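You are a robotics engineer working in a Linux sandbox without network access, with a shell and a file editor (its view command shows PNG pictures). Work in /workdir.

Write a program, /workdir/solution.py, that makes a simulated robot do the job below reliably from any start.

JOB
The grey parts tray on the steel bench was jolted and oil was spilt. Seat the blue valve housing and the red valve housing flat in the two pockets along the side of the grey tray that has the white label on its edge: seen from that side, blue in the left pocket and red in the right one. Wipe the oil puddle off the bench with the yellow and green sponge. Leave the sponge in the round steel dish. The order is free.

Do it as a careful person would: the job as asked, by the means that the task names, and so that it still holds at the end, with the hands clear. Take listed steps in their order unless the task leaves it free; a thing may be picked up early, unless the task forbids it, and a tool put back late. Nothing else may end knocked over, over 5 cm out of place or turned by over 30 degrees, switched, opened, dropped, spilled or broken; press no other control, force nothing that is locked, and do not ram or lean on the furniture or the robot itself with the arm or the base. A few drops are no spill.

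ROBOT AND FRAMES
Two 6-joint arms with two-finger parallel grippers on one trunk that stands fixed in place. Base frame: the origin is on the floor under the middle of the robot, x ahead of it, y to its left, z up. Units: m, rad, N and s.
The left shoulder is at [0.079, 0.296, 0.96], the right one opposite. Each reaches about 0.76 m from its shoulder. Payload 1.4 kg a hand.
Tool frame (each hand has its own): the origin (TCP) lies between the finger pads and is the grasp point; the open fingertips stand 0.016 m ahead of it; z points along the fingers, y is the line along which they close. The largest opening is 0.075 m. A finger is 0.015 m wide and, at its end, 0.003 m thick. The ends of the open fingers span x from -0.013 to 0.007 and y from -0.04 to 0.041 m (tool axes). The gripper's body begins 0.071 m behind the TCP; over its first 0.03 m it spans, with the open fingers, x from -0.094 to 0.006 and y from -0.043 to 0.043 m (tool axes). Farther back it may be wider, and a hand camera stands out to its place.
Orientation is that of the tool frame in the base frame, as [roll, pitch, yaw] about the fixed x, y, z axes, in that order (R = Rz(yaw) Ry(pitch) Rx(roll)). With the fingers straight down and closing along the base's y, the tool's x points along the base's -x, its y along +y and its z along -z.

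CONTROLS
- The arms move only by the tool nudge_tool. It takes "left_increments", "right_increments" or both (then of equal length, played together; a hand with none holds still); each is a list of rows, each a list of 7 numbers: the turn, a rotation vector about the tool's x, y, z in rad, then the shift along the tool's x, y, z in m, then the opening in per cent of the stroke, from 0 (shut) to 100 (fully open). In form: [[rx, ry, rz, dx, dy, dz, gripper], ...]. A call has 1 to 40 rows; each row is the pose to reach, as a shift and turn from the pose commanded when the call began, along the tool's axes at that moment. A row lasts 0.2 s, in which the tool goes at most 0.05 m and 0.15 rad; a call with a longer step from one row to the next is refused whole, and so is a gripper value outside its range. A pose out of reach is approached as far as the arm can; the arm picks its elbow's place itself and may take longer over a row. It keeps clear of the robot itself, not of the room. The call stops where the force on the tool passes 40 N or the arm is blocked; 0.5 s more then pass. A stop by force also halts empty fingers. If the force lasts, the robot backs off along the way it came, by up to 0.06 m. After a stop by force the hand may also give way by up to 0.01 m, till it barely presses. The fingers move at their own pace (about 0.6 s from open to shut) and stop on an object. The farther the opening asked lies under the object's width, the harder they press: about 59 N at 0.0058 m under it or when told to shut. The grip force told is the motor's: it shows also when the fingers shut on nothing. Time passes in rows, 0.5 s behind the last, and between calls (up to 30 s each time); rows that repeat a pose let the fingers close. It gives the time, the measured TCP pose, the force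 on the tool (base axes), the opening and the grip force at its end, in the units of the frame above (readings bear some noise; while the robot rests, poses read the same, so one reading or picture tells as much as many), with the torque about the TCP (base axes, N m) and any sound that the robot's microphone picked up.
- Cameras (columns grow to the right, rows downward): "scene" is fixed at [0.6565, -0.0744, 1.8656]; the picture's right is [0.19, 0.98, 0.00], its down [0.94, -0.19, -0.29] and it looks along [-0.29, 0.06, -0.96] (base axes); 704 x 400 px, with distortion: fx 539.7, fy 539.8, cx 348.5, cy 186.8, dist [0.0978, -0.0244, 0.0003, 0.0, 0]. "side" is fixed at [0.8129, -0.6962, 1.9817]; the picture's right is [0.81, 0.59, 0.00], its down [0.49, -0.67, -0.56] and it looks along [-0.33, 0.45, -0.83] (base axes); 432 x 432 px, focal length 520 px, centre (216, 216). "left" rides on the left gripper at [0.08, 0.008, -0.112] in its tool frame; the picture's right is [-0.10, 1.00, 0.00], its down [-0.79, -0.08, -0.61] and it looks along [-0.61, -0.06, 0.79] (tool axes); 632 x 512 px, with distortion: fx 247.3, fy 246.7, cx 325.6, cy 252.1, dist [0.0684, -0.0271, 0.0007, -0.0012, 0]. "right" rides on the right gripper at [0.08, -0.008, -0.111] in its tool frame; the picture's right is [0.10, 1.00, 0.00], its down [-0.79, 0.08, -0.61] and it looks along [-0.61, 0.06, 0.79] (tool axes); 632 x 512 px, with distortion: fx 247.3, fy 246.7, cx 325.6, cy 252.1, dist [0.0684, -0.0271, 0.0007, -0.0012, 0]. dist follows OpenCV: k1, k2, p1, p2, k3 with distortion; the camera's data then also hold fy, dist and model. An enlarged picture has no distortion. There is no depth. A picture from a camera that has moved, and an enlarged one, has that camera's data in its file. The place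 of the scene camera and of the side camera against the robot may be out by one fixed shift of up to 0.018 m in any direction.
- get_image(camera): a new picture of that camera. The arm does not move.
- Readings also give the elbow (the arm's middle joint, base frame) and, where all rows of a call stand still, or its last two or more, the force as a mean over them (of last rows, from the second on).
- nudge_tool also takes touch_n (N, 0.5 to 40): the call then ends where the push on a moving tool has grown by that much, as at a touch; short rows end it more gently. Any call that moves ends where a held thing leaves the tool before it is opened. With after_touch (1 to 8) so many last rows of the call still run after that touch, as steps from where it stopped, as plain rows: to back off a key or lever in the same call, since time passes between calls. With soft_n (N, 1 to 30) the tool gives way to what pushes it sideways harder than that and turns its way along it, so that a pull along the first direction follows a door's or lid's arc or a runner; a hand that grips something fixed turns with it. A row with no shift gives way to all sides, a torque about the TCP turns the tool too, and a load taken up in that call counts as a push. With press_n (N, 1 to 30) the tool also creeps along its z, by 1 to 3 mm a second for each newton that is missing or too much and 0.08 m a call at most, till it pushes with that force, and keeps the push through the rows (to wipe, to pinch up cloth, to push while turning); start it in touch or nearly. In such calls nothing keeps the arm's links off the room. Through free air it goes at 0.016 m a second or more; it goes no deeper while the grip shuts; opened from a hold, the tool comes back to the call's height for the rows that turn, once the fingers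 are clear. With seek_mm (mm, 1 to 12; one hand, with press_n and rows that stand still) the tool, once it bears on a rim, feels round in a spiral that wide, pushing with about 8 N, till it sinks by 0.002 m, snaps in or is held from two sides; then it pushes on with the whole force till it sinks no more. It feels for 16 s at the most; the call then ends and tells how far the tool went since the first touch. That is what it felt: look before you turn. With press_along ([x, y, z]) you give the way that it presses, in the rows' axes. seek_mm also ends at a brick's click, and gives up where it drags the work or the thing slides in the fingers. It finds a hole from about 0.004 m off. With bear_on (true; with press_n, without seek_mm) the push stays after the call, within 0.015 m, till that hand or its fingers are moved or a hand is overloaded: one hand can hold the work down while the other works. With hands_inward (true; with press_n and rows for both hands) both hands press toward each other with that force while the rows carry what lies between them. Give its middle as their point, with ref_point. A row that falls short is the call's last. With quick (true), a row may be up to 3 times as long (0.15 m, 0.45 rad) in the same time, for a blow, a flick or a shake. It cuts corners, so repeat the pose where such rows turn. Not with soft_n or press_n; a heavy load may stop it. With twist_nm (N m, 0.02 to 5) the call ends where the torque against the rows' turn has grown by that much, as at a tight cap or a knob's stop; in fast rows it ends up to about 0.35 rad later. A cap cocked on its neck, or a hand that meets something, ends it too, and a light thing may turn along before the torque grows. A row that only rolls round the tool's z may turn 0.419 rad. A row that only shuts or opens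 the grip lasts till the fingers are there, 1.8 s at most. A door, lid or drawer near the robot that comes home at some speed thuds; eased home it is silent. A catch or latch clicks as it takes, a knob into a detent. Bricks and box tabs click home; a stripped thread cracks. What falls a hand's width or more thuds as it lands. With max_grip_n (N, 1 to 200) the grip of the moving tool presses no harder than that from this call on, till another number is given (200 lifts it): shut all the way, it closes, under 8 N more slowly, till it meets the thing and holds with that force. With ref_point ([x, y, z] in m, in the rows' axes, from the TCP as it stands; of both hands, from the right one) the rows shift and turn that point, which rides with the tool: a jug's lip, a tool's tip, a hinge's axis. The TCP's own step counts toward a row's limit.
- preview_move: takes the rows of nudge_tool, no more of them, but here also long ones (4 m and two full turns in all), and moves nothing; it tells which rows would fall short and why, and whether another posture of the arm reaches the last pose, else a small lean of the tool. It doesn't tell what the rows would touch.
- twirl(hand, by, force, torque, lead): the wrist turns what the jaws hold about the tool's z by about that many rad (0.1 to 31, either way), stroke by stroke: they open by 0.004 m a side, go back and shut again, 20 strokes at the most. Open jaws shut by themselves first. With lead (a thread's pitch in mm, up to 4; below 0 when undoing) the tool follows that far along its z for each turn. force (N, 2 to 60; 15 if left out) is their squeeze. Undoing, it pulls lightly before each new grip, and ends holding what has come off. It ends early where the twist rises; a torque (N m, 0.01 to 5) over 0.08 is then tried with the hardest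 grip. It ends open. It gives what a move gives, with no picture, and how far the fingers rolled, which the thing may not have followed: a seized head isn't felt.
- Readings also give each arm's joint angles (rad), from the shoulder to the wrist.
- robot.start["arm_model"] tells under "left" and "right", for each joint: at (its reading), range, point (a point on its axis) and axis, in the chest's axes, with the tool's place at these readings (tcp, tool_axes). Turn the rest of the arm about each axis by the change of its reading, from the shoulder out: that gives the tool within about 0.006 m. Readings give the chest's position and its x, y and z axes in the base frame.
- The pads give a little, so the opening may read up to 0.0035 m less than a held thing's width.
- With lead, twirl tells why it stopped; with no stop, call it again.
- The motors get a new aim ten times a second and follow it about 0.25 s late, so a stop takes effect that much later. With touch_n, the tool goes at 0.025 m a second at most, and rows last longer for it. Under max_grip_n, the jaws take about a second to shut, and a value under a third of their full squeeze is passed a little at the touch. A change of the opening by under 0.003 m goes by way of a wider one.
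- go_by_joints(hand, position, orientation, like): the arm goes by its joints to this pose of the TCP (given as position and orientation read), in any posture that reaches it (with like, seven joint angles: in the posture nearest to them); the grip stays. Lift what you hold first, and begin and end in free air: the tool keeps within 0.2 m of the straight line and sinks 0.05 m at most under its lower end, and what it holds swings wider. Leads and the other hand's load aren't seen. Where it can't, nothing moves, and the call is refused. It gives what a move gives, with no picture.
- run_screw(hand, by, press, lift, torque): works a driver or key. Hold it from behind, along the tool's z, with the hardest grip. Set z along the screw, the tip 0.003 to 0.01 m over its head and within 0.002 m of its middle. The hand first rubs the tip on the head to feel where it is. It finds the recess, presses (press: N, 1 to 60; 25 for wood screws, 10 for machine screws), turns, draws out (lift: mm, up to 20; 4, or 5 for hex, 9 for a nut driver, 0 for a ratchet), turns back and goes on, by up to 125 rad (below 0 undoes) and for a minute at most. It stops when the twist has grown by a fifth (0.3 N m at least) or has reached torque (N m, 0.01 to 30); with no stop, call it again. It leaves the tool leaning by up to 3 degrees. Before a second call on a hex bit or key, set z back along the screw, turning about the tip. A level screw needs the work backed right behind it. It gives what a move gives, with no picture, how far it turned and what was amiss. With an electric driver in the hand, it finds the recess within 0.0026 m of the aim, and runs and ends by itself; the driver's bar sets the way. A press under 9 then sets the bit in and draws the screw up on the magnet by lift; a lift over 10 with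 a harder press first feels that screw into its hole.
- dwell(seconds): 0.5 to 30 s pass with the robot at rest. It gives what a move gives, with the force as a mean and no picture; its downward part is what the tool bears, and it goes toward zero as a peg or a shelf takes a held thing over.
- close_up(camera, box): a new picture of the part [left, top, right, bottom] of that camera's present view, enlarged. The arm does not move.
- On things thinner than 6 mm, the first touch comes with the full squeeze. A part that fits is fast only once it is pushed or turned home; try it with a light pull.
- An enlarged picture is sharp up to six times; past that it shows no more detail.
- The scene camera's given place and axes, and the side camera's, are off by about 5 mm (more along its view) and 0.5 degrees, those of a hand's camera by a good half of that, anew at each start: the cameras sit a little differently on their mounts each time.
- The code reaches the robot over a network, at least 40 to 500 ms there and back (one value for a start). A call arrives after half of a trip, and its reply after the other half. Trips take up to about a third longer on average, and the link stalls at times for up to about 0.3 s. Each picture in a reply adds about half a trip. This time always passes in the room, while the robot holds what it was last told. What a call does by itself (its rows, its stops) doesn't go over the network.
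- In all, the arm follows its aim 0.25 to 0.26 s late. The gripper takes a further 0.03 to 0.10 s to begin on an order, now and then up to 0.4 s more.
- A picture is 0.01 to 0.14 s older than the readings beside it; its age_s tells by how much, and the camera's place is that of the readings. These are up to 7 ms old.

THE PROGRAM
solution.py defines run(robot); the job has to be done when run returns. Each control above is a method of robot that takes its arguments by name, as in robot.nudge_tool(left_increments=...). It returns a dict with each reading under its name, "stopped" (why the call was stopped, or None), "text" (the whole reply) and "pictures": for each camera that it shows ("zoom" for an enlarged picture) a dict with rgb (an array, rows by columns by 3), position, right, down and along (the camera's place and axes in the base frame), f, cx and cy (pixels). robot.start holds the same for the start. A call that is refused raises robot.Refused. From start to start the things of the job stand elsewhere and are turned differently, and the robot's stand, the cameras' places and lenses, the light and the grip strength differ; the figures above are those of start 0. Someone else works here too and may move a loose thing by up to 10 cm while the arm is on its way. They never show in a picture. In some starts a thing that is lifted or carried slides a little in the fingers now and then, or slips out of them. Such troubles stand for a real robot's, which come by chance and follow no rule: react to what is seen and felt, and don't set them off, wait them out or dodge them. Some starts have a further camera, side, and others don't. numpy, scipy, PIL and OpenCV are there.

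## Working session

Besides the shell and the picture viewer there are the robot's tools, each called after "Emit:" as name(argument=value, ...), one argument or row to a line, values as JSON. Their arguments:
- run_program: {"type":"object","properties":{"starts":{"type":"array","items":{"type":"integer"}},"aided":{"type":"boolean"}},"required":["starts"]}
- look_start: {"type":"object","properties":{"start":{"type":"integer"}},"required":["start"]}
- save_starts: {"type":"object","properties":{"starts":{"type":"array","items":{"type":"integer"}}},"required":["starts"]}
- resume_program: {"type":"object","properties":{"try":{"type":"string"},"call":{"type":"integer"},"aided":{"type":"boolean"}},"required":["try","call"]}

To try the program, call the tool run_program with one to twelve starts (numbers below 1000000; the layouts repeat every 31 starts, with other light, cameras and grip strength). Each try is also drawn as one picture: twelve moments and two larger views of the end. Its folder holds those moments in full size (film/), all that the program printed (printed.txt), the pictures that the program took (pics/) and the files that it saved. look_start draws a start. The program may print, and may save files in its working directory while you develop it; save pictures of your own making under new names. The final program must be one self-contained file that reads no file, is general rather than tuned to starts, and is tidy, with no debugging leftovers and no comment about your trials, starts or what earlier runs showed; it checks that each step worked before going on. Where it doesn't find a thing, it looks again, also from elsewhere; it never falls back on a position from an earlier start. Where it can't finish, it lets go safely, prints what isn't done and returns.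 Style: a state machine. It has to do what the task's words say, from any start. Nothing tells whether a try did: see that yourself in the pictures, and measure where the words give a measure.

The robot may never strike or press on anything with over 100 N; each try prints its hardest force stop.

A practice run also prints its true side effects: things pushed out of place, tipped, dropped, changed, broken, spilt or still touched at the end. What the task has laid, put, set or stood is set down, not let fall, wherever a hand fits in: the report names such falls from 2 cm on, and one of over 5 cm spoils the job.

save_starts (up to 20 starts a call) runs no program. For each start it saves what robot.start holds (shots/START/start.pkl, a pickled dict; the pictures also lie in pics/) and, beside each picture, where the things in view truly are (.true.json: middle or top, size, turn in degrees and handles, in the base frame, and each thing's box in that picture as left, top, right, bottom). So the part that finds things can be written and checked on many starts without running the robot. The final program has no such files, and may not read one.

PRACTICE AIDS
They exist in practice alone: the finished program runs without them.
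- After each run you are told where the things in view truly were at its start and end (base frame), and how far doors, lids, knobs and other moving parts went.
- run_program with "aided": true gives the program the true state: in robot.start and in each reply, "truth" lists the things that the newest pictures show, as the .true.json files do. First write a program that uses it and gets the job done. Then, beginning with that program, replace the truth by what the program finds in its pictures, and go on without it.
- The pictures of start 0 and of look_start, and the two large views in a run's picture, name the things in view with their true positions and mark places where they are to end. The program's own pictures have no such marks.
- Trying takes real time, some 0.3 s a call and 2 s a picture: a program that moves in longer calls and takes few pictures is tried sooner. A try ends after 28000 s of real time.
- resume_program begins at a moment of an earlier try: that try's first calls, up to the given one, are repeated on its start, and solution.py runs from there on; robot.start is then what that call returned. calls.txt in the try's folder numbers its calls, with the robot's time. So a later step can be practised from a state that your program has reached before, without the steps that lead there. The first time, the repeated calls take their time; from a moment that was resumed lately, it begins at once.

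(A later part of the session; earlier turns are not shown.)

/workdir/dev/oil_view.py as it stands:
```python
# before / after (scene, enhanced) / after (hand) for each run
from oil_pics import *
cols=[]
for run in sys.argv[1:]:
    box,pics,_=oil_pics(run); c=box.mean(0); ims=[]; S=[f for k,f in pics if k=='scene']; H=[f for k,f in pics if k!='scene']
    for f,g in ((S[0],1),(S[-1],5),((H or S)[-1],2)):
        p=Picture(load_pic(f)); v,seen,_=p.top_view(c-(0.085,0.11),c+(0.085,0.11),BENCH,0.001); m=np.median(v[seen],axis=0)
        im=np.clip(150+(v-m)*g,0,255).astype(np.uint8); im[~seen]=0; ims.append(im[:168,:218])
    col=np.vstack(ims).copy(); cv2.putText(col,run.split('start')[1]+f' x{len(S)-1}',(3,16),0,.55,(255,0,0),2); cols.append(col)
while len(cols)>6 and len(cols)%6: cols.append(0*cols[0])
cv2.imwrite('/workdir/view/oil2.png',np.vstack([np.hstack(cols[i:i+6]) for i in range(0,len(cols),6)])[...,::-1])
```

```bash
cd /workdir; sed -n 1,400p src/d_job.py
```

```text
# ---------------------------------------------------------------- seeing

# How far a fit may turn and shift from its guess: standard deviations about and along x, y, z.
FROM_AFAR = np.array([0.003, 0.003, 0.1, 0.02, 0.02, 0.02])
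FROM_HAND = np.array([0.06, 0.06, 0.1, 0.01, 0.01, 0.01])
ANY_LEAN = np.array([0.2, 0.2, 0.1, 0.01, 0.01, 0.01])


def turned(pose, yaws):
    return [pose @ level(0, 0, 0, yaw) for yaw in yaws]


def about(pose, shape):
    """The pose and a few slight turns of it."""
    return turned(pose, [0.0] if shape is DISH else np.radians([0, -4, 4, -8, 8]))


def leaned(poses, lean, pivot, shares):
    """The poses, and each of them leaned about the pivot and raised by all blends of these shares."""
    changes = lattice(shares, shares, [0], [0], [0], shares) * (lean, lean, 0, 0, 0, 0.012)
    return poses[:1] + [perturbed(pose, change, pivot) for change in changes for pose in poses]


def best_near(picture, shape, guesses, reach, spread):
    """The best good fit within reach of the guesses, or None."""
    middle = guesses[0][:2, 3]
    step = 0.002 if reach > 0.03 or shape in (TRAY, DISH) else 0.001
    fits = match(picture, shape, guesses, middle - reach, middle + reach, spread, step)
    fits.append(refine(picture, shape, guesses[0], guesses[0], spread, apply(guesses[0], shape.top), 0.004))
    return max((fit for fit in fits if fit.good), key=lambda fit: fit.score, default=None)


class Eyes:
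    """Keeps the map and the hands' poses up to date from pictures."""
    STRIPS = ((0.1, 0.56), (-0.25, 0.25), (-0.62, -0.1))

    def __init__(self, robot, bench):
        self.bench = bench
        self.fixed = [Camera(robot, name) for name in ('scene', 'side') if name in robot.start['pictures']]

    def survey(self):
        """Map the bench with the fixed cameras, dropping from the map what they do not show."""
        bench, overview = self.bench, self.fixed[0].picture()
        for shape, postures in POSTURES.items():
            if not any(self.confirm(overview, posture) for posture in postures):
                bench.forget(*postures)
                any(self.spot(shape, *view) for view in self.views(overview))
        bench.note_others(overview.without(*bench.solids()))
        if bench.oil is None:
            any(self.spot_oil(*view) for view in self.views(overview))

    def views(self, overview):
        """Camera, picture and area: the overview first, then close-ups, then the other camera."""
        yield self.fixed[0], overview, *WORK_AREA
        for camera, strip in product(self.fixed, self.STRIPS):
            low, high = np.c_[WORK_AREA[:, 0], strip]
            yield camera, camera.picture(lattice(*zip(low, high), [BENCH])), low, high

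    def note_resting(self, picture, shape, pose):
        """Map a pose seen from afar, slid along the line of sight to the height at which the thing rests."""
        height = BENCH + {None: 0, TRAY: POCKET_FLOOR, DISH: DISH_FLOOR}[self.bench.base_at(shape, pose)]
        place = picture.onto_plane(apply(pose, shape.top), height + shape.size[2])
        self.bench.things[shape] = level(*place[:2], height, yaw_of(pose))

    def confirm(self, picture, shape):
        """Whether the thing still lies about where the map has it."""
        if shape not in self.bench:
            return False
        known = self.bench[shape]
        fit = best_near(picture, self.bench.showing(shape, known), about(known, shape), 0.02, FROM_AFAR)
        if fit is None or fit.support < 0.7:
            return False
        self.note_resting(picture, shape, fit.pose)
        return True

    def spot(self, shape, camera, picture, low, high):
        """Whether the shape shows within the area, and in a close-up too."""
        spread = FROM_AFAR if camera in self.fixed else FROM_HAND
        blanks = [] if shape is TRAY else self.bench.blanks()
        guesses = turned(level(*(low + high) / 2, BENCH, 0), shape.yaws)
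        for candidate in match(picture, shape, guesses, low, high, spread):
            if candidate.support > 0.4 and all(sideways(candidate.pose, blank) > 0.015 for blank in blanks):
                close = camera.picture(apply(candidate.pose, shape.corners(0.04)))
                if self.identify(close, shape, candidate.pose, spread):
                    return True
        return False

    def identify(self, picture, shape, pose, spread):
        """Whether the shape shows at about this pose; it counts as tipped over only if that fits clearly better."""
        guesses = [guess for end in turned(pose, (0, np.pi) if shape in (BLUE, RED) else [0]) for guess in about(end, shape)]
        fits = {posture: fit for posture in POSTURES[shape]
                if (fit := best_near(picture, self.bench.showing(posture, pose), guesses, 0.01, spread))}
        if fits:
            best = max(fits, key=lambda posture: fits[posture].support - 0.05 * bool(posture.rolls))
            self.note_resting(picture, best, fits[best].pose)
        return bool(fits)

    def spot_oil(self, camera, picture, low, high):
        """Whether the puddle shows within the area; glare may split it, so a close-up adds the rest."""
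        found = oil_patches(picture.without(*self.bench.solids()), low, high, 0.002)
        if found:
            self.bench.oil = max(found[0], self.oil_near(camera, found[0]), key=len)
        return bool(found)

    def oil_near(self, camera, puddle):
        """The places with oil that a close-up shows at and beside the puddle's place."""
        low, high = puddle[:, :2].min(axis=0) - 0.055, puddle[:, :2].max(axis=0) + 0.055
        picture = camera.picture(lattice(*zip(low, high), [BENCH])).without(*self.bench.solids(margin=0.008))
        return np.concatenate([np.empty((0, 3)), *oil_patches(picture, low, high, 2e-5)])

    def sight(self, hand, shape, wide=False):
        """Look at a thing, and at what it lies on, with the hand's camera.

        A close look that fails is followed by a wide one, which also finds a thing that was moved.
        """
        bench = self.bench
        picture = hand.picture(None if wide else apply(hand.pose, lattice((-0.045, 0.06), (-0.06, 0.06), [0.02])))
        if hand.load is not None:
            self.sight_load(hand, picture)
        for thing in filter(None, (bench.base_of(shape), shape)):
            fit = self.find(hand, picture, thing, wide)
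            if fit is None and wide:
                raise Setback(f'the {hand.side} camera does not show the {thing.name}')
            if not wide and (fit is None or fit.support < 0.72):
                return self.sight(hand, shape, True)
            if bench.base_at(thing, fit.pose) is None and tilt_of(fit.pose) < 0.17:
                picture.pose = self.register(hand, thing, fit.pose) @ picture.pose
            else:
                bench.place(thing, fit.pose)

    def find(self, hand, picture, shape, wide):
        """The best fit in a hand's picture, trying ever looser guesses until one is clearly right."""
        bench, known = self.bench, self.bench[shape]
        if shape in (TRAY, DISH):
            picture = picture.without(*bench.solids(TRAY, DISH))
        if bench.base_of(shape) is None:
            spread, lean, pivot = FROM_HAND, 0.08, hand.pose[:3, 3]
        else:
            spread, lean, pivot = ANY_LEAN, 0.25, known[:3, 3]
        attempts = [(about(known, shape), 0.015, 0)]
        if wide:
            attempts = [(leaned(about(known, shape), lean, pivot, (-1, 0, 1)), 0.04, 0.88),
                        (leaned(about(known, shape), lean, pivot, (-1.4, -0.5, 0.5, 1.4)), 0.05, 0.75),
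                        (turned(level(*known[:3, 3], 0), shape.yaws), 0.13, 0)]
        fits = []
        for guesses, reach, enough in attempts:
            fits += filter(None, [best_near(picture, bench.showing(shape, known), guesses, reach, spread)])
            if any(fit.support > enough for fit in fits):
                break
        return max(fits, key=lambda fit: fit.score, default=None)

    def register(self, hand, shape, seen):
        """Learn the hand's error from a thing that stands flat on the bench; returns the correction.

        A misfit too large to be the hand's means that the thing has been moved.
        """
        known = self.bench[shape]
        flat = perturbed(seen, np.r_[np.cross(seen[:3, 2], UP), 0, 0, 0], hand.pose[:3, 3])
        turn = wrapped(yaw_of(flat) - yaw_of(known), np.pi)
        if sideways(flat, known) < hand.doubt and abs(turn) < 0.14:
            pose = level(*known[:2, 3], BENCH, yaw_of(flat) - turn)
        else:
            pose = level(*flat[:2, 3], BENCH, yaw_of(flat))
        correction = pose @ inv(seen)
        self.bench.place(shape, pose)
        hand.correct(correction)
        return correction

    def sight_load(self, hand, picture):
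        """Measure how the load sits in the fingers, then mask it in the picture."""
        load = hand.load
        if load is SPONGE:
            held = picture.share(load.skin, apply(hand.load_pose, load.inside * (1, 0.5, 1))) > 0.3
        else:
            shape = self.bench.showing(load, hand.load_pose)
            swings = [hand.pose @ frame(axes=rotation((0, swing, 0))) @ hand.in_hand for swing in np.radians([0, -12, 12, -24, 24])]
            fit = refine(picture, shape, swings[0], swings[0], ANY_LEAN, hand.pose[:3, 3], 0.004)
            if fit.support < 0.8:
                fit = max(filter(None, (fit, best_near(picture, shape, swings, 0.025, ANY_LEAN))), key=lambda fit: fit.score)
            held = fit.good
            if held:
                hand.in_hand = inv(hand.pose) @ fit.pose
        if not held:
            raise Setback(f'the {load.name} does not sit in the fingers as it should')
        picture.hide(apply(hand.load_pose, load.corners(0.006 if load is SPONGE else 0)))


# ---------------------------------------------------------------- planning

@dataclass
class Grasp:
    """The tool's pose in the thing's frame, and the openings before and at the grip."""
    tool: np.ndarray
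    opening: float
    width: float
    cost: float


@dataclass
class Plan:
    """A way to deal with a thing: grip it for its task, grip it to move it (relay), or hook and pull it."""
    hand: Hand
    shape: Shape
    grasp: Grasp = None
    cost: float = 200.0
    relay: bool = False
    pull: np.ndarray = None


TIP_HEIGHT = 0.0105
SPONGE_WAIST = 0.032
HOOK_OPENING = 0.003
EASY_REACH = 0.47
ROLL = np.radians(68)
ANY_TURN = np.radians([0, 180, 15, 195, -15, 165, 30, 210, -30, 150, 60, 240, -60, 120, 90, 270])


@lru_cache
def grasps(shape):
    """The ways to grip the thing from above, best first, with leans that extend the arm's reach."""
    if shape is SPONGE:
        ways, most_roll = [(turn, SPONGE_WAIST, FULL_OPENING, 0) for turn in (0, 2)], 8
    else:
        length, width = shape.size[:2]
        ways, most_roll = [(turn, width, width + room, cost) for turn in (0, 2) for room, cost in ((0.026, 0), (0.014, 6))], 12
        ways += [(turn, length, FULL_OPENING, 22) for turn in (1, 3)]
    found = []
    for (turn, width, opening, cost), pitch, roll in product(ways, range(-36, 37, 4), range(-most_roll, most_roll + 1, 4)):
        tool = tool_pose((0, 0, 0), turn * np.pi / 2, np.radians([roll, pitch, 0]))
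        pad = apply(tool, (-0.002, 0, 0.008))
        tool[:3, 3] = -pad[0], -pad[1], TIP_HEIGHT - apply(tool, both_fingers(width))[:, 2].min()
        found.append(Grasp(tool, opening, width, cost + 0.5 * abs(pitch) + 0.01 * pitch ** 2 + 2.5 * abs(roll)))
    return sorted(found, key=lambda grasp: grasp.cost)


def rolled_back(shape):
    """A tipped housing, in its own frame, rolled on one edge so far back that it settles on its next face."""
    roll = frame(axes=rotation((ROLL if shape.rolls == 3 else -ROLL, 0, 0)))
    corners = apply(roll, shape.corners())
    return shifted(roll, (0, -corners[:, 1].mean(), -corners[:, 2].min()))


@lru_cache
def working_grasps(shape):
    """The grasps that serve the thing's task: for a tipped housing, those that still point down after the roll."""
    if not shape.rolls:
        return grasps(shape)
    found = [grasp for grasp in grasps(shape) if (rolled_back(shape) @ grasp.tool)[2, 2] < -0.79]
    return [replace(grasp, cost=grasp.cost - found[0].cost) for grasp in found]


def hooks(shape, outward):
    """The ways to hold the shut fingers, leaning over the thing, behind the middle of one side; best first."""
    found, height = [], shape.size[2] / 2
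    for side, roll, pitch in product((-1, 1), range(0, 51, 5), range(-20, 31, 10)):
        tool = tool_pose((0, 0, 0), np.arctan2(outward[1], outward[0]) - side * np.pi / 2, np.radians([side * roll, -pitch, 0]))
        behind = abs(outward @ shape.size) / 2 + height * np.tan(np.radians(roll + 10)) + 0.009
        tool[:3, 3] = behind * outward + height * UP - apply(tool, (0, 0, FINGER[-1, 0]))
        found.append(Grasp(tool, HOOK_OPENING, 0, (18 if shape is SPONGE else 45) + 0.2 * (roll + abs(pitch))))
    return sorted(found, key=lambda hook: hook.cost)


def squared(in_hand):
    """The pose in the tool's frame into which the shutting pads press a box."""
    across = in_hand[:3, abs(in_hand[1, :3]).argmax()]
    pose = frame(axes=rotation(np.cross(across * np.sign(across[1]), (0, 1, 0)))) @ in_hand
    pose[1, 3] = 0
    return pose


def reach_cost(hand, pose):
    margin = hand.margin(raised(pose, 0.025))
    margin = margin if margin < 0 else min(margin, hand.margin(pose))
    return np.inf if margin < 0 else 100 * max(0, 0.12 - margin)


def best_place(hand, in_hand, opening, blocks, poses):
    """Of several poses for a load, the one that suits the hand best, with its cost; earlier ones are preferred."""
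    best, least = poses[0], np.inf
    for rank, pose in enumerate(poses):
        tool = pose @ inv(in_hand)
        fingers, body = (clearance(blocks, apply(tool, points)) for points in (both_fingers(opening), HAND_BODY))
        cost = 0.5 * rank + 20000 * max(0, 0.002 - min(fingers, body)) + 800 * max(0, 0.024 - body)
        if cost < least and (cost := cost + reach_cost(hand, tool)) < least:
            best, least = pose, cost
    return best, least


def plan_grasp(hand, shape, bench, ways, stations):
    """The cheapest of the ways that is in reach, clear and in view and can bring the thing to one pose of each station."""
    best, blocks, foot = Plan(hand, shape), bench.blocks(shape), apply(bench[shape], shape.corners()[::2])
    for grasp in ways:
        if grasp.cost >= best.cost:
            break
        tool = bench[shape] @ grasp.tool
        gap = clearance(blocks, apply(tool, hand_points(grasp.opening)))
        sight_lines = np.linspace(foot, (tool @ hand.mount)[:3, 3], 20)[1:8].reshape(-1, 3)
        view_blocked = bench.base_of(shape) is None and clearance(blocks, sight_lines) < 0
        cost = grasp.cost + 4000 * max(0, 0.009 - gap) + 45 * view_blocked + 3 * angle_between(tool, hand.pose)
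        if gap > 0.002 and cost < best.cost and (cost := cost + reach_cost(hand, tool)) < best.cost:
            cost += sum(best_place(hand, squared(inv(grasp.tool)), grasp.width, blocks, poses)[1] for poses in stations)
            if cost < best.cost:
                best = Plan(hand, shape, grasp, cost)
    return best


def plan_hook(hand, shape, bench):
    """The cheapest way to slide a thing that lies too far out toward the hand's shoulder."""
    best, blocks, pose = Plan(hand, shape), bench.blocks(shape), bench[shape]
    rim = apply(pose, outline(*shape.size[:2], shape.radius, (0, 0, 0.014), 0.01)[0])
    offset = (pose[:3, 3] - hand.arm.points[0]) * (1, 1, 0)
    for outward in np.array([(1, 0, 0), (-1, 0, 0), (0, 1, 0), (0, -1, 0)]):
        way, slide = -pose[:3, :3] @ outward, 0.0
        while slide < 0.105 and norm(offset + slide * way) > EASY_REACH and clearance(blocks, rim + (slide + 0.02) * way) > 0.008:
            slide += 0.01
        if norm(offset + slide * way) > norm(offset) - 0.025:
            continue
        for hook in hooks(shape, outward):
            tool, pull = pose @ hook.tool, (slide + 0.007) * way
            cost = hook.cost + 100 * max(0, norm(offset + slide * way) - EASY_REACH) + 3 * angle_between(tool, hand.pose)
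            swept = np.concatenate([apply(tool, hand_points(hook.opening)) + part for part in np.linspace(0, pull, 5)])
            if cost < best.cost and clearance(blocks, swept) > 0.008 and (cost := cost + reach_cost(hand, tool)) < best.cost:
                best = Plan(hand, shape, hook, cost, pull=tool[:3, :3].T @ pull)
    return best


def travel(hand, bench, goal, within=0.005):
    """Go to the goal no higher than is needed to clear everything on the way."""
    points, margin = hand_points(max(hand.opening, hand.wanted_opening)), 0.03
    if hand.load is not None:
        load = lattice(np.linspace(-0.5, 0.5, 5), np.linspace(-0.5, 0.5, 3), (0, 1)) * hand.load.size
        points, margin = np.r_[points, apply(hand.in_hand, load)], 0.014
    start, blocks = hand.pose, bench.blocks()
    for height in min(start[2, 3], goal[2, 3]) + np.arange(0, 0.25, 0.005):
        first, second = (raised(pose, max(0, height - pose[2, 3])) for pose in (start, goal))
        if clearance(blocks, np.concatenate([apply(pose, points) for pose in tool_path(first, second, 0.015)])) > margin:
            break
    stride = 0.03 if hand.load is None else 0.02
    if distance(start, first) > 0.003:
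        hand.move(first, 0.015, 0.005)
    if distance(second, goal) > 0.003:
        hand.move(second, stride, 0.008)
        stride = 0.012
    hand.move(goal, stride, within)


def vantage(place, height):
    """A pose of the tool from which its camera shows the place clear of the fingers."""
    return tool_pose((place[0], place[1], BENCH + height), 0, (0, -0.3, 0))


# ---------------------------------------------------------------- the job

class State(Enum):
    SURVEY = auto()
    SEARCH = auto()
    CHOOSE = auto()
    READ_LABEL = auto()
    APPROACH = auto()
    FETCH = auto()
    PICK = auto()
    ROLL_OVER = auto()
    SEAT = auto()
    WIPE = auto()
    STOW = auto()
    CHECK_BENCH = auto()
    PUT_DOWN = auto()
    RECOVER = auto()
    FINISH = auto()
    DONE = auto()


class Job:
    """The state machine: each state is the method of that name, which returns the next state."""
    MOST_TRIES = 7
    MOST_SETBACKS = 24
    EASY_COST = 22

    def __init__(self, robot):
        self.bench = Map()
        self.eyes = Eyes(robot, self.bench)
        self.hands = Hand(robot, 'left'), Hand(robot, 'right')
        self.hand, self.plan, self.planned_at = self.hands[0], None, None
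        self.tries, self.seated = Counter(), set()
        self.label_read, self.oil_left, self.bench_clean = False, None, False

    def run(self):
        state, setbacks = State.SURVEY, 0
        while state is not State.DONE:
            try:
                state = getattr(self, state.name.lower())()
            except Setback as setback:
                print(f'{state.name}: {setback}')
                setbacks += 1
                state = State.RECOVER if setbacks < self.MOST_SETBACKS else State.FINISH

    # ---- what is done and what to do
```

```bash
cd /workdir; sed -n 401,760p src/d_job.py
```

```text
    def undone(self):
        """What is not done yet, each with the thing to pick up for it."""
        bench = self.bench
        left = [(housing, f'the {housing.name} is not seated') for housing in (BLUE, RED) if housing not in self.seated]
        if bench.oil is None:
            left.append((None, 'the oil was not found'))
        elif not self.bench_clean:
            left.append((SPONGE, 'the oil is not wiped up'))
        if not (SPONGE in bench and DISH in bench and sideways(bench[SPONGE], bench[DISH]) < 0.022):
            left.append((SPONGE, 'the sponge is not in the dish'))
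        return left

    def owner(self, base):
        """The hand on the side of the tray or the dish."""
        return self.hands[int(self.bench[base][1, 3] < 0)]

    def goals(self, shape):
        if shape.rolls:
            near = self.bench[shape] if shape in self.bench else self.hand.pose
            return [place @ rolled_back(shape) for place in self.free_places(shape, near)]
        if shape is SPONGE:
            return turned(raised(self.bench[DISH], DISH_FLOOR), ANY_TURN - yaw_of(self.bench[DISH]))
        return turned(self.bench.pocket(shape), (0, np.pi))

    def on_oil(self, oil):
        """Poses of the sponge on the far part of the oil."""
        middle = oil[:, :2].mean(axis=0)
        outward = middle - self.owner(DISH).arm.points[0, :2]
        return turned(level(*middle + 0.02 * outward / norm(outward), BENCH, 0), ANY_TURN)

    def free_places(self, shape, near):
        """Free places on the bench, near a pose, where the hand that needs the thing reaches it easily."""
        spots = self.bench.free_spots(shape)
        stretch = abs(norm(spots - self.owner(BASES[shape]).arm.points[0, :2], axis=1) - 0.38)
        spots = spots[np.argsort(norm(spots - near[:2, 3], axis=1) + 5 * np.maximum(stretch - 0.06, 0))]
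        return [pose for spot in spots[:12:4] for pose in turned(level(*spot, BENCH, 0), ANY_TURN)] or [level(*near[:2, 3], BENCH, 0)]

    def handy_places(self, shape, near):
        """The free places at which the thing is easy to grip for its task."""
        hand, blocks, places = self.owner(BASES[shape]), self.bench.blocks(shape), self.free_places(shape, near)
        return [place for place in places
                if any(best_place(hand, inv(grasp.tool), grasp.opening, blocks, [place])[1] < 2 for grasp in working_grasps(shape)[:4])] or places

    def plan_for(self, shape):
        """Grip the thing for its task if that is easy; else it may be better to bring it within easy reach first."""
        bench, owner = self.bench, self.owner(BASES[shape])
        stations = [self.goals(shape)] + ([self.on_oil(self.oil_left)] if shape is SPONGE and self.oil_left is not None else [])
        plans = [plan_grasp(owner, shape, bench, working_grasps(shape), stations)]
        if plans[0].cost > self.EASY_COST and bench.base_of(shape) is None:
            plans.append(plan_hook(owner, shape, bench))
        if min(plan.cost for plan in plans) > 2 * self.EASY_COST:
            places = self.handy_places(shape, bench[shape])
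            relays = [plan_grasp(hand, shape, bench, grasps(shape), [places]) for hand in self.hands]
            plans += [replace(plan, relay=True, cost=plan.cost + self.EASY_COST) for plan in relays]
        return min(plans, key=lambda plan: plan.cost)

    def best_for_load(self, poses):
        return best_place(self.hand, self.hand.in_hand, self.hand.opening, self.bench.blocks(), poses)[0]

    # ---- shared moves

    def park(self, *hands):
        for hand in hands:
            if distance(hand.pose, hand.parking) > 0.06:
                travel(hand, self.bench, hand.parking, None)

    def steer(self, shape, goal, within):
        """Bring the hand to goal(), which depends on the map, as its camera sees the shape."""
        hand = self.hand
        for _ in range(6):
            if sideways(hand.pose, goal()) > 0.02:
                travel(hand, self.bench, goal())
            else:
                hand.move(goal(), 0.008, 0.7 * within)
            self.eyes.sight(hand, shape)
            if miss(hand.pose, goal()) < within and angle_between(hand.pose, goal()) < 25 * within:
                return
            within *= 1.12
        raise Setback(f'the {hand.side} hand does not come to its place over the {shape.name}')

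    def grasp_pose(self, height):
        """The planned pose of the tool, raised by the height, at the thing as it was last seen."""
        pose, planned_at = self.bench[self.plan.shape], self.planned_at
        if sideways(pose, planned_at) > 0.012 or abs(wrapped(yaw_of(pose) - yaw_of(planned_at), np.pi)) > 0.2:
            raise Setback(f'the {self.plan.shape.name} is not where it was seen before')
        if angle_between(pose, planned_at) > np.pi / 2:
            pose = pose @ level(0, 0, 0, np.pi)
        return raised(pose @ self.plan.grasp.tool, height)

    def let_go(self, lift):
        hand, shape = self.hand, self.hand.load
        self.bench.things[shape] = hand.load_pose
        hand.release(FULL_OPENING if shape is SPONGE else min(hand.opening + 0.014, FULL_OPENING))
        hand.move(raised(hand.pose, lift), 0.01, 0.008)

    def set_down(self, place):
        """Set the load on the bench; the next survey has to show how it lies."""
        hand, shape = self.hand, self.hand.load
        travel(hand, self.bench, hand.holding(raised(place, 0.015)))
        hand.move(hand.holding(place), 0.005)
        self.let_go(0.05)
        self.bench.forget(shape)

    # ---- the states

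    def survey(self):
        self.park(*self.hands)
        self.eyes.survey()
        return State.CHOOSE if self.bench.complete() else State.SEARCH

    def search(self):
        """Look with the hands' cameras for what the fixed ones do not show."""
        bench = self.bench
        for hand in self.hands:
            self.hand = hand
            for x, y in ((0.34, 0.32), (0.48, 0.32), (0.46, 0.1), (0.32, 0.08)):
                if bench.complete():
                    break
                place = np.array([x, y * hand.sign])
                travel(hand, bench, vantage(place, 0.2), None)
                view = hand, hand.picture(), place - (0.12, 0.22), place + (0.24, 0.22)
                for shape in bench.missing():
                    self.eyes.spot(shape, *view)
                if bench.oil is None:
                    self.eyes.spot_oil(*view)
            self.park(hand)
        return State.CHOOSE

    def choose(self):
        """Take up the easiest open task."""
        bench = self.bench
        self.seated = {housing for housing in self.seated
                       if housing in bench and TRAY in bench and sideways(bench[housing], bench.pocket(housing)) < 0.012}
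        if self.oil_left is None and not self.bench_clean:
            self.oil_left = bench.oil
        if TRAY in bench and not self.label_read and self.tries[TRAY] < 3:
            return State.READ_LABEL
        wanted = [posture for shape, _ in self.undone() if shape is SPONGE or self.label_read for posture in POSTURES.get(shape, ())]
        plans = [self.plan_for(shape) for shape in BASES
                 if shape in wanted and shape in bench and BASES[shape] in bench and self.tries[shape] < self.MOST_TRIES]
        plans = [plan for plan in plans if plan.grasp]
        if not plans:
            return State.FINISH
        self.plan = min(plans, key=lambda plan: plan.cost + 30 * (plan.shape is SPONGE) + 20 * self.tries[plan.shape])
        self.tries[self.plan.shape] += 1
        return State.APPROACH

    def read_label(self):
        """Find the side of the tray that has the label; each try looks from another place."""
        bench = self.bench
        hand = self.hand = self.owner(TRAY)
        back, aside, height = ((0.1, 0, 0.09), (0.12, 0.03, 0.12), (0.08, -0.03, 0.07))[self.tries[TRAY]]
        self.tries[TRAY] += 1
        travel(hand, bench, vantage(bench[TRAY][:2, 3] - (back, aside), height))
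        self.eyes.sight(hand, TRAY, wide=True)
        for other in self.hands:
            if other is not hand:
                other.shift_error[:2], other.doubt = hand.shift_error[:2], 0.022
        picture = hand.picture(apply(bench[TRAY], lattice([-TRAY.size[0] / 2], (-0.095, 0.095), (-0.02, 0.04))))
        if not shows_label(picture, bench[TRAY]):
            raise Setback('no white label shows on the side of the grey tray with the empty pockets')
        self.label_read = True
        return State.CHOOSE

    def approach(self):
        """Look at the thing from a little way off and plan anew, then come to just above it."""
        bench, shape = self.bench, self.plan.shape

        def hover():
            return bench[shape] @ self.plan.grasp.tool @ frame((0, 0, -0.03))

        for _ in range(4):
            hand = self.hand = self.plan.hand
            self.park(*(other for other in self.hands if other is not hand))
            hand.wanted_opening = FULL_OPENING if self.plan.pull is None else HOOK_OPENING
            travel(hand, bench, raised(hover(), 0.035), 0.012)
            self.eyes.sight(hand, shape, wide=True)
            if shape in (BLUE, RED) and bench.in_pocket(shape, bench[shape]):
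                self.seated.add(shape)
                return State.SURVEY
            self.plan, self.planned_at = self.plan_for(shape), bench[shape]
            if self.plan.grasp is None:
                raise Setback(f'no hand finds a grip on the {shape.name}')
            if self.plan.hand is hand and sideways(hand.pose, hover()) < 0.03 and angle_between(hand.pose, hover()) < 0.5:
                hand.wanted_opening = self.plan.grasp.opening
                self.steer(shape, lambda: self.grasp_pose(shape.size[2] - TIP_HEIGHT + 0.012), 0.003)
                return State.PICK if self.plan.pull is None else State.FETCH
        raise Setback(f'the plan for the {shape.name} changes with every look')

    def fetch(self):
        """Draw the thing nearer with the shut fingers."""
        hand, shape = self.hand, self.plan.shape
        start = self.grasp_pose(0)
        end = start @ frame(self.plan.pull)
        hand.move(start, 0.006, 0.003)
        hand.move(end, 0.008)
        self.bench.place(shape, end @ inv(start) @ self.bench[shape])
        hand.move(raised(hand.pose, 0.045), 0.01, 0.008)
        return State.SURVEY

    def pick(self):
        hand, shape, grasp = self.hand, self.plan.shape, self.plan.grasp
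        if shape is SPONGE:
            hand.move(self.grasp_pose(0), 0.008, 0.002)
        else:
            self.steer(shape, lambda: self.grasp_pose(0), 0.002)
        in_hand = squared(inv(hand.pose) @ self.bench.things.pop(shape))
        hand.grip(shape, in_hand, *((SPONGE_WAIST, 15) if shape is SPONGE else (0, 200)))
        if abs(hand.opening - grasp.width) > (0.016 if shape is SPONGE else 0.004):
            hand.release(grasp.opening)
            raise Setback(f'the fingers have not shut squarely on the {shape.name}')
        hand.move(raised(hand.pose, 0.018), 0.006, 0.004)
        self.eyes.sight_load(hand, hand.picture(apply(hand.load_pose, shape.corners(0.025))))
        if self.plan.relay:
            return State.PUT_DOWN
        if shape is SPONGE:
            return State.STOW if self.oil_left is None else State.WIPE
        return State.ROLL_OVER if shape.rolls else State.SEAT

    def roll_over(self):
        """Turn a tipped housing, held by its ends, and set it down on its next face."""
        hand, shape = self.hand, self.plan.shape
        place, cost = best_place(hand, hand.in_hand, hand.opening, self.bench.blocks(), self.goals(shape))
        if cost > 3 * self.EASY_COST:
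            raise Setback(f'there is no room to roll the {shape.name} over')
        self.set_down(place)
        return State.SURVEY

    def seat(self):
        hand, shape, bench = self.hand, self.plan.shape, self.bench
        in_tray = inv(bench[TRAY]) @ self.best_for_load(self.goals(shape))

        def at(height):
            return hand.holding(raised(bench[TRAY] @ in_tray, height))

        travel(hand, bench, at(0.025))
        self.eyes.sight(hand, TRAY, wide=True)
        for _ in range(3):
            self.steer(TRAY, lambda: at(0.013), 0.0015)
            tips = apply(at(0), hand_points(hand.opening))[:, 2].min() - BENCH
            hand.move(at(max(0, TRAY.size[2] + 0.001 - tips)), 0.003)
            self.eyes.sight(hand, TRAY)
            if bench.in_pocket(shape, hand.load_pose):
                break
        else:
            raise Setback(f'the {shape.name} does not go into its pocket')
        self.let_go(0.03)
        self.eyes.sight(hand, shape)
        if not bench.in_pocket(shape, bench[shape]):
            raise Setback(f'the {shape.name} does not lie flat in its pocket')
        self.seated.add(shape)
        return State.SURVEY

    def wipe(self):
        """Wipe until the fixed camera shows no more oil."""
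        hand, bench, oil = self.hand, self.bench, self.oil_left
        for _ in range(3):
            for ends in self.lanes(oil):
                self.wipe_lane(*ends)
            travel(hand, bench, hand.holding(raised(self.best_for_load(self.goals(SPONGE)), 0.045)))
            oil = self.eyes.oil_near(self.eyes.fixed[0], bench.oil)
            if not len(oil):
                break
        return State.STOW

    def lanes(self, oil):
        """The sponge's poses at both ends of each of the overlapping lanes that cover the oil."""
        origin = self.best_for_load(self.on_oil(oil))
        spots = apply(inv(origin), oil)
        low, high = spots.min(axis=0), spots.max(axis=0)
        spare = max(0, high[0] - low[0] - 0.024)
        rim = outline(*SPONGE.size[:2], SPONGE.radius, (0, 0, 0.012), 0.01)[0]
        lanes = []
        for x in (low[0] + high[0] + np.linspace(spare, -spare, 1 + int(np.ceil(spare / 0.032)))) / 2:
            stops = [origin @ frame((x, y, 0)) for y in np.arange(low[1] - 0.02, high[1] + 0.025, 0.005)]
            stops = [stop for stop in stops if clearance(self.bench.blocks(), apply(stop, rim)) > 0.011]
            if len(stops) > 1:
                lanes.append((stops[0], stops[-1]))
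        if not lanes:
            raise Setback('there is no room to wipe')
        return lanes

    def wipe_lane(self, *ends):
        """Press the sponge along the lane and back, aiming short by what leaning fingers slide on as they press."""
        hand = self.hand
        first, last = (shifted(tool, -0.03 * tool[:3, 2] * (1, 1, 0)) for tool in map(hand.holding, ends))
        travel(hand, self.bench, raised(first, 0.015))
        hand.move(first, 0.005)
        hand.rub(last, 2)
        hand.move(raised(hand.pose, 0.025), 0.01, 0.004)

    def stow(self):
        """Set the sponge in the dish; if it hides too much of the dish from above, look from beside it."""
        hand, bench = self.hand, self.bench
        in_dish = inv(bench[DISH]) @ self.best_for_load(self.goals(SPONGE))

        def at(height):
            return hand.holding(raised(bench[DISH] @ in_dish, height))

        travel(hand, bench, at(0.045))
        try:
            self.eyes.sight(hand, DISH, wide=True)
        except Setback:
            aside = hand.pose[:3, 1] * (1, 1, 0)
            travel(hand, bench, shifted(at(0.05), -0.085 * aside * np.sign(aside @ hand.pose[:3, 3])))
            self.eyes.sight(hand, DISH, wide=True)
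        travel(hand, bench, at(0.04), 0.003)
        hand.move(at(0.006), 0.008, 0.003)
        hand.move(at(0), 0.004)
        self.let_go(0.06)
        return State.SURVEY if self.oil_left is None else State.CHECK_BENCH

    def check_bench(self):
        """Look at the puddle's place from nearby, where no glare hides oil."""
        hand, bench = self.hand, self.bench
        travel(hand, bench, vantage(bench.oil.mean(axis=0) + (0.02, 0, 0), 0.12), None)
        oil = self.eyes.oil_near(hand, bench.oil)
        self.bench_clean = len(oil) < 0.01 * len(bench.oil)
        self.oil_left = None if self.bench_clean else oil
        return State.SURVEY

    def put_down(self):
        """Set the load on a free place of the bench, to be gripped anew."""
        hand = self.hand
        self.set_down(self.best_for_load(self.handy_places(hand.load, hand.load_pose)))
        return State.SURVEY

    def recover(self):
        if self.hand.load is not None:
            return State.PUT_DOWN
        self.hand.move(raised(self.hand.pose, 0.05), 0.012)
        self.hand.forget_errors()
        if self.plan is not None:
            self.bench.forget(self.plan.shape)
        return State.SURVEY

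    def finish(self):
        """Lower what is still held until it bears, let go, clear the hands and report."""
        hand = self.hand
        if hand.load is not None:
            with suppress(Setback):
                hand.move(raised(hand.pose, BENCH - hand.load_pose[2, 3]), 0.004, touch_n=15)
        if hand.load is not None:
            with suppress(Setback):
                self.let_go(0.05)
        for hand in self.hands:
            with suppress(Setback):
                self.park(hand)
        left = [words for _, words in self.undone()]
        print('Not done: ' + '; '.join(left) if left else 'The job is done.')
        return State.DONE


def run(robot):
    Job(robot).run()
```

```bash
cd /workdir/dev; python3 oil_view.py 018_start93 018_start96 018_start97 018_start100 018_start101 018_start102 019_start105 019_start107 019_start108 021_start111 021_start115 021_start121
```

```text
(no output)
```

View /workdir/view/oil2.png

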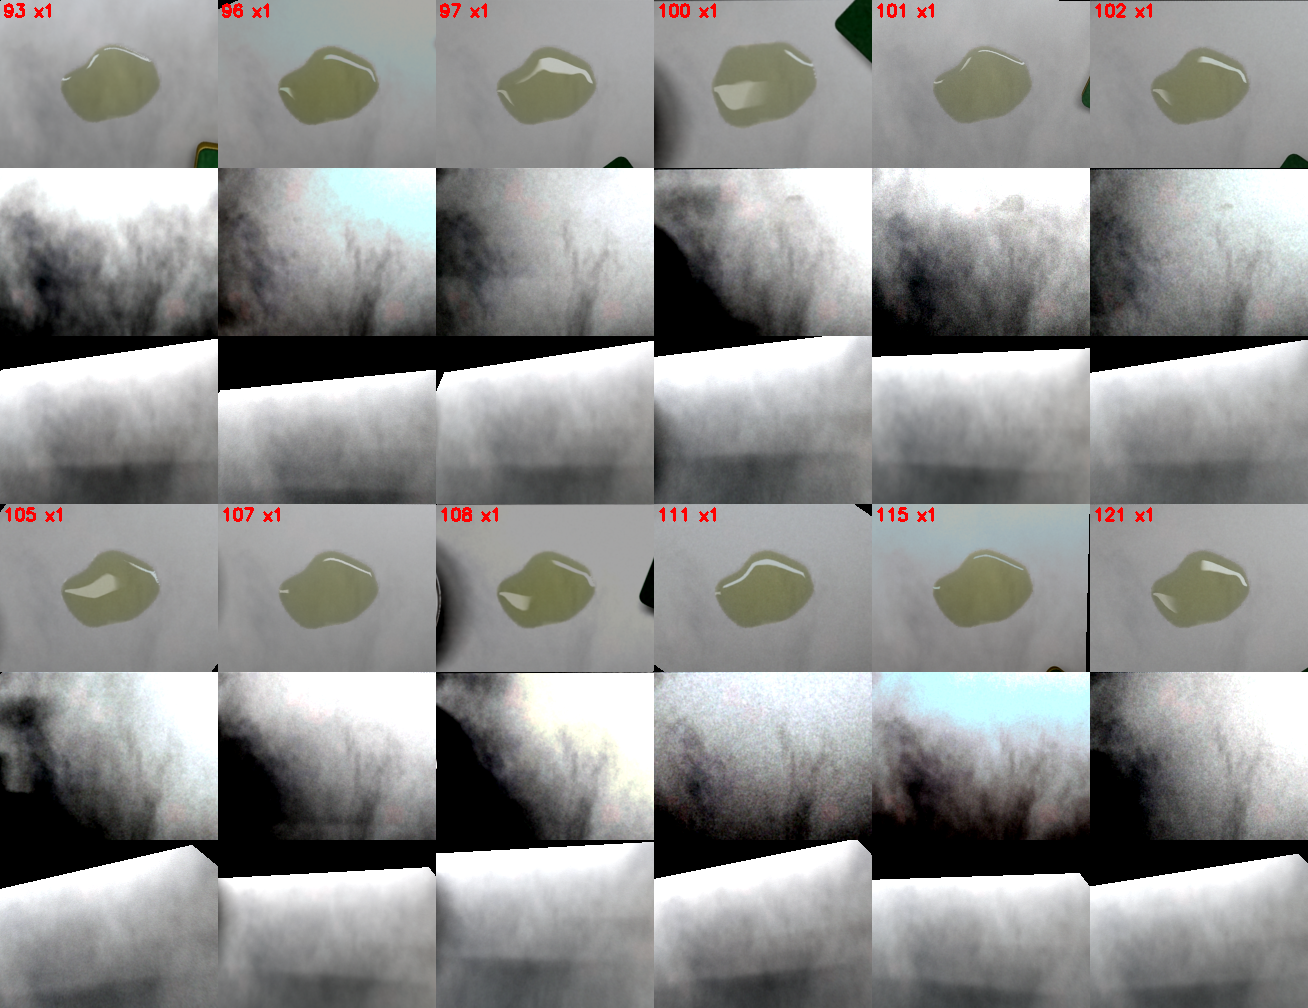

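```bash
cd /workdir/dev; cat oil_pics.py; cat hooks.py; ls ../runs/018_start101 | head -80; grep -n "WIPE\|wipe\|rub" ../runs/018_start101/log.txt | head -40
```

```text
# index of the oil close-ups of the dev runs: (run, kind, png)
import sys,glob,json,re; sys.path[:0]=['/workdir/dev']
from core import *
from PIL import Image
def load_pic(png):
    j=json.load(open(png[:-4]+'.json')); j['rgb']=np.array(Image.open(png).convert('RGB')); return j
def oil_pics(run):
    R=f'/workdir/runs/{run}/'; calls=[int(l.split()[0]) for l in open(R+'calls.txt') if 'get_image' in l or 'close_up' in l]
    P=[f for f in sorted(glob.glob(R+'pics/*.png')) if '/000_' not in f]; assert len(P)==len(calls),(run,len(P),len(calls))
    m=dict(zip(calls,P)); L=open(R+'log.txt').read().split('\n')
    box=[l for l in L if '   oil ' in l][0]; v=[float(x) for x in re.findall(r'-?\d+\.\d*',box.split('oil')[1])]
    return np.array(v).reshape(2,2),[(l.split('oilnear')[1].split()[0],m[int(l[1:4])]) for l in L if 'oilnear' in l], P[0]
if __name__=='__main__':
    rows=[]
    for run in sys.argv[1:]:
        box,pics,_=oil_pics(run); c=box.mean(0); ims=[]
        for kind,f in pics:
            if kind!='scene': continue
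            p=Picture(load_pic(f)); v,seen,_=p.top_view(c-(0.07,0.085),c+(0.07,0.085),BENCH,0.0007); m=np.median(v[seen],axis=0)
            ims.append(np.clip(128+(v-m)*5,0,255).astype(np.uint8)[:198,:240])
        while len(ims)<3: ims.append(0*ims[0])
        rows.append(np.vstack(ims[:3]))
    cv2.imwrite('/workdir/view/oil2.png',np.hstack(rows)[...,::-1])


# ======== dev hooks
import time as _time, traceback as _tb, builtins as _bi, pickle as _pk
np.set_printoptions(precision=4, suppress=True, linewidth=220)
_LOG = open('log.txt', 'w'); _N = [0]; _T = [0.0]; _CALLS = [0]
def _log(*a):
    _bi.print(f'[{_CALLS[0]:3d} {_T[0]:6.1f}]', *a, file=_LOG, flush=True)
def print(*a):
    _bi.print(*a); _log('PRINT', *a)
def _ps(p):
    return f'({p[0,3]*1000:.1f},{p[1,3]*1000:.1f},{p[2,3]*1000:.1f}) yaw{np.degrees(yaw_of(p)):.1f} tilt{min(np.degrees(tilt_of(p)),180-np.degrees(tilt_of(p))):.1f}'
def _draw(p, shape, pose, tag):
    im = np.clip(p.rgb, 0, 255).astype(np.uint8).copy(); im[p.hidden > 0] = im[p.hidden > 0] * 0.6 + np.array([0, 0, 50])
    if pose is not None:
        for u in p.pixels(shape.visible_edges(pose, p.eye)[0]):
            cv2.circle(im, tuple(np.round(u * 16).astype(int).tolist()), 14, (255, 0, 255), -1, cv2.LINE_AA, 4)
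    _N[0] += 1
    cv2.imwrite(f'f{_CALLS[0]:03d}_{_N[0]:02d}_{tag}.jpg', im[..., ::-1])
def _wrap(owner, name):
    def deco(f):
        old = getattr(owner, name) if not isinstance(owner, dict) else owner[name]
        def new(*a, **k): return f(old, *a, **k)
        if isinstance(owner, dict): owner[name] = new
        else: setattr(owner, name, new)
    return deco
_LASTFITS = []
@_wrap(globals(), 'match')
def _(old, *a, **k):
    r = old(*a, **k); _LASTFITS[:] = r; return r
@_wrap(globals(), 'best_near')
def _(old, picture, shape, guesses, reach, spread):
    f = old(picture, shape, guesses, reach, spread); g = f or (_LASTFITS[0] if _LASTFITS else None)
    _log('   fit', shape.name, shape.rolls or '', reach, 'OK ' if f else 'BAD', g and f's{g.support:.2f} c{g.colour:.2f} v{g.seen:.2f} {_ps(g.pose)}')
    if spread is not FROM_AFAR or f is None:
        _draw(picture, shape, g and g.pose, shape.name.split()[0] + ('' if f else '_BAD'))
    return f
@_wrap(Eyes, 'sight_load')
def _(old, self, hand, picture):
    before = hand.in_hand; hid = picture.hidden.copy()
    try: old(self, hand, picture)
    finally:
        d = hand.in_hand @ inv(before); after = picture.hidden; picture.hidden = hid
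        g = refine(picture, hand.load, hand.load_pose, hand.load_pose, ANY_LEAN, hand.pose[:3, 3], 0.001)
        _log('   load', f's{g.support:.2f} c{g.colour:.2f}', _ps(hand.load_pose), 'inhand', (hand.in_hand[:3, 3] * 1000).round(1), 'dturn', np.degrees(rotation_vector(d[:3, :3])).round(1))
        if abs(d[:3, 3]).max() > 0.0015 or hand.load is SPONGE or g.support < 0.7: _draw(picture, hand.load, hand.load_pose, 'load')
        picture.hidden = after
@_wrap(Hand, 'correct')
def _(old, self, c):
    old(self, c); _log('   err', self.side, (self.shift_error * 1000).round(1), np.degrees(rotation_vector(self.turn_error)).round(1))
@_wrap(Hand, 'follow')
def _(old, self, poses, **o):
    try: return old(self, poses, **o)
    finally:
        g = poses[-1]; _log(' move', self.side, len(poses), _ps(self.pose), 'miss', ((self.reading - g)[:3, 3] * 1000).round(1), round(np.degrees(angle_between(self.reading, g)), 1), 'F', self._r[self.side + '_force'], 'open', self.opening, self._r[self.side + '_grasp_force'], o or '', self._r.get('stopped') or '')
@_wrap(Hand, 'set_opening')
def _(old, self, *a, **o):
    try: old(self, *a, **o)
    finally: _log(' grip', a, self.opening, self._r[self.side + '_grasp_force'], _ps(self.pose), self._r.get('stopped') or '')
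@_wrap(Hand, 'read')
def _(old, self, reply):
    self._r = reply; _T[0] = reply['clock']; old(self, reply)
@_wrap(Job, 'plan_for')
def _(old, self, shape):
    t = _time.process_time(); p = old(self, shape); g = p.grasp; pose = self.bench[shape]
    _log('   plan', p.hand.side, shape.name, shape.rolls or '', _ps(pose), g and f'tool {_ps(pose @ g.tool)} open {g.opening:.3f} base {g.cost:.1f}', round(p.cost, 1), 'RELAY' * p.relay, '' if p.pull is None else f'HOOK {norm(p.pull):.3f}', f'{_time.process_time()-t:.1f}s'); return p
@_wrap(Eyes, 'survey')
def _(old, self):
    r = old(self)
    for s, p in self.bench.things.items(): _log('   map', s.name, s.rolls, _ps(p))
    _log('   others', [(b.pose[:2, 3].round(3).tolist(), np.round(b.size, 3).tolist()) for b in self.bench.others])
    if self.bench.oil is not None: _log('   oil', len(self.bench.oil), self.bench.oil.min(0)[:2], self.bench.oil.max(0)[:2])
    return r
@_wrap(Eyes, 'oil_near')
def _(old, self, camera, puddle):
    r = old(self, camera, puddle); _log('   oilnear', getattr(camera, 'name', 'hand'), len(puddle), len(r), *((r.min(0)[:2], r.max(0)[:2]) if len(r) else ())); return r
@_wrap(globals(), 'oil_patches')
def _(old, picture, low, high, least):
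    r = old(picture, low, high, least)
    if least < 1e-4:
        v, seen, _p = picture.top_view(low, high, BENCH, 0.001); im = np.clip(v, 0, 255).astype(np.uint8); im[~seen] //= 2; m = im.copy()
        for q in r:
            for u in q: cv2.circle(m, (int((u[1] - low[1]) * 1000), int((u[0] - low[0]) * 1000)), 1, (255, 0, 255), -1)
        _N[0] += 1; cv2.imwrite(f'f{_CALLS[0]:03d}_{_N[0]:02d}_oil.jpg', np.vstack([im, m])[..., ::-1])
    return r
def _dump(kind, self, hand, picture, shape, **more):
    _N[0] += 1; _pk.dump(dict(rgb=np.clip(picture.rgb, 0, 255).astype(np.uint8), hidden=picture.hidden, pose=picture.pose, focal=picture.focal, centre=picture.centre, dist=picture.dist, hand=hand.pose, shape=shape.name, things={s.name: p for s, p in self.bench.things.items()}, **more), open(f'{kind}{_CALLS[0]:03d}_{_N[0]:02d}.pkl', 'wb'))
@_wrap(Eyes, 'find')
def _(old, self, hand, picture, shape, wide):
    _dump('w' if wide else 'c', self, hand, picture, shape); return old(self, hand, picture, shape, wide)
@_wrap(Eyes, 'sight_load')
def _(old, self, hand, picture):
    _dump('l', self, hand, picture, hand.load, in_hand=hand.in_hand); return old(self, hand, picture)
@_wrap(Map, 'in_pocket')
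def _(old, self, h, pose):
    r = old(self, h, pose); q = inv(self.pocket(h)) @ pose
    if sideways(pose, self.pocket(h)) < 0.02: _log('   inpocket', r, (q[:3, 3] * 1000).round(1), 'corner', round(apply(q, h.corners())[::2, 2].max() * 1000, 1), 'tilt', round(np.degrees(tilt_of(q)), 1))
    return r
@_wrap(globals(), 'shows_label')
def _(old, picture, tray):
    def b(ys): return picture.sample(picture.pixels(apply(tray, lattice([-TRAY.size[0] / 2], ys, np.linspace(0.004, 0.012, 5))))[None])[0].min(axis=2)
    e = np.linspace(0.045, 0.08, 8); _log('   label', np.percentile(b(np.linspace(-0.022, 0.022, 30)), 70) / np.median(b(np.r_[e, -e])))
    return old(picture, tray)
for _s in State:
    if hasattr(Job, _s.name.lower()):
        @_wrap(Job, _s.name.lower())
        def _(old, self, _s=_s):
            _log('STATE', _s.name, self.plan and self.plan.shape.name); return old(self)
class _Counting:
    def __init__(s, r): s._r = r
    def __getattr__(s, n):
        v = getattr(s._r, n)
        if n in ('start', 'Refused'): return v
        def call(**k):
            _CALLS[0] += 1
            r = v(**k)
            if 'truth' in r:
                _log('   truth', [(t['name'][:6], t.get('centre'), t.get('yaw'), t.get('tilt')) for t in r['truth'] if 'centre' in t and t['centre'][0] < 0.7])
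            return r
        return call
_run = run
def run(robot):
    t = _time.process_time()
    try: _run(_Counting(robot))
    except Exception: print(_tb.format_exc()[-1500:])
    print('calls', _CALLS[0], 'clock', _T[0], 'cpu', round(_time.process_time() - t))
c018_06.pkl
c021_08.pkl
c023_10.pkl
c032_18.pkl
c034_21.pkl
c037_23.pkl
c037_25.pkl
c045_29.pkl
c048_31.pkl
c050_33.pkl
c060_43.pkl
c062_46.pkl
c065_48.pkl
c065_50.pkl
c074_54.pkl
c076_56.pkl
calls.txt
f009_01_oil.jpg
f012_03_grey.jpg
f015_05_blue.jpg
f018_07_blue.jpg
f021_09_blue.jpg
f023_11_blue.jpg
f029_15_grey.jpg
f029_16_grey.jpg
f032_19_grey.jpg
f034_22_grey.jpg
f037_24_grey.jpg
f037_26_blue.jpg
f043_28_red.jpg
f045_30_red.jpg
f048_32_red.jpg
f050_34_red.jpg
f058_37_load.jpg
f058_39_grey.jpg
f058_40_grey.jpg
f058_41_grey.jpg
f060_44_grey.jpg
f062_47_grey.jpg
f065_49_grey.jpg
f065_51_red.jpg
f072_53_sponge.jpg
f074_55_sponge.jpg
f076_57_sponge.jpg
f081_59_load.jpg
f105_60_oil.jpg
f107_62_load.jpg
f107_64_steel.jpg
f115_65_oil.jpg
film
film.png
l026_12.pkl
l029_13.pkl
l032_17.pkl
l034_20.pkl
l054_35.pkl
l058_36.pkl
l060_42.pkl
l062_45.pkl
l081_58.pkl
l107_61.pkl
log.txt
pics
printed.txt
solution.py
w012_02.pkl
w015_04.pkl
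w029_14.pkl
w043_27.pkl
w058_38.pkl
w072_52.pkl
w107_63.pkl
170:[ 81  116.4] STATE WIPE sponge
```

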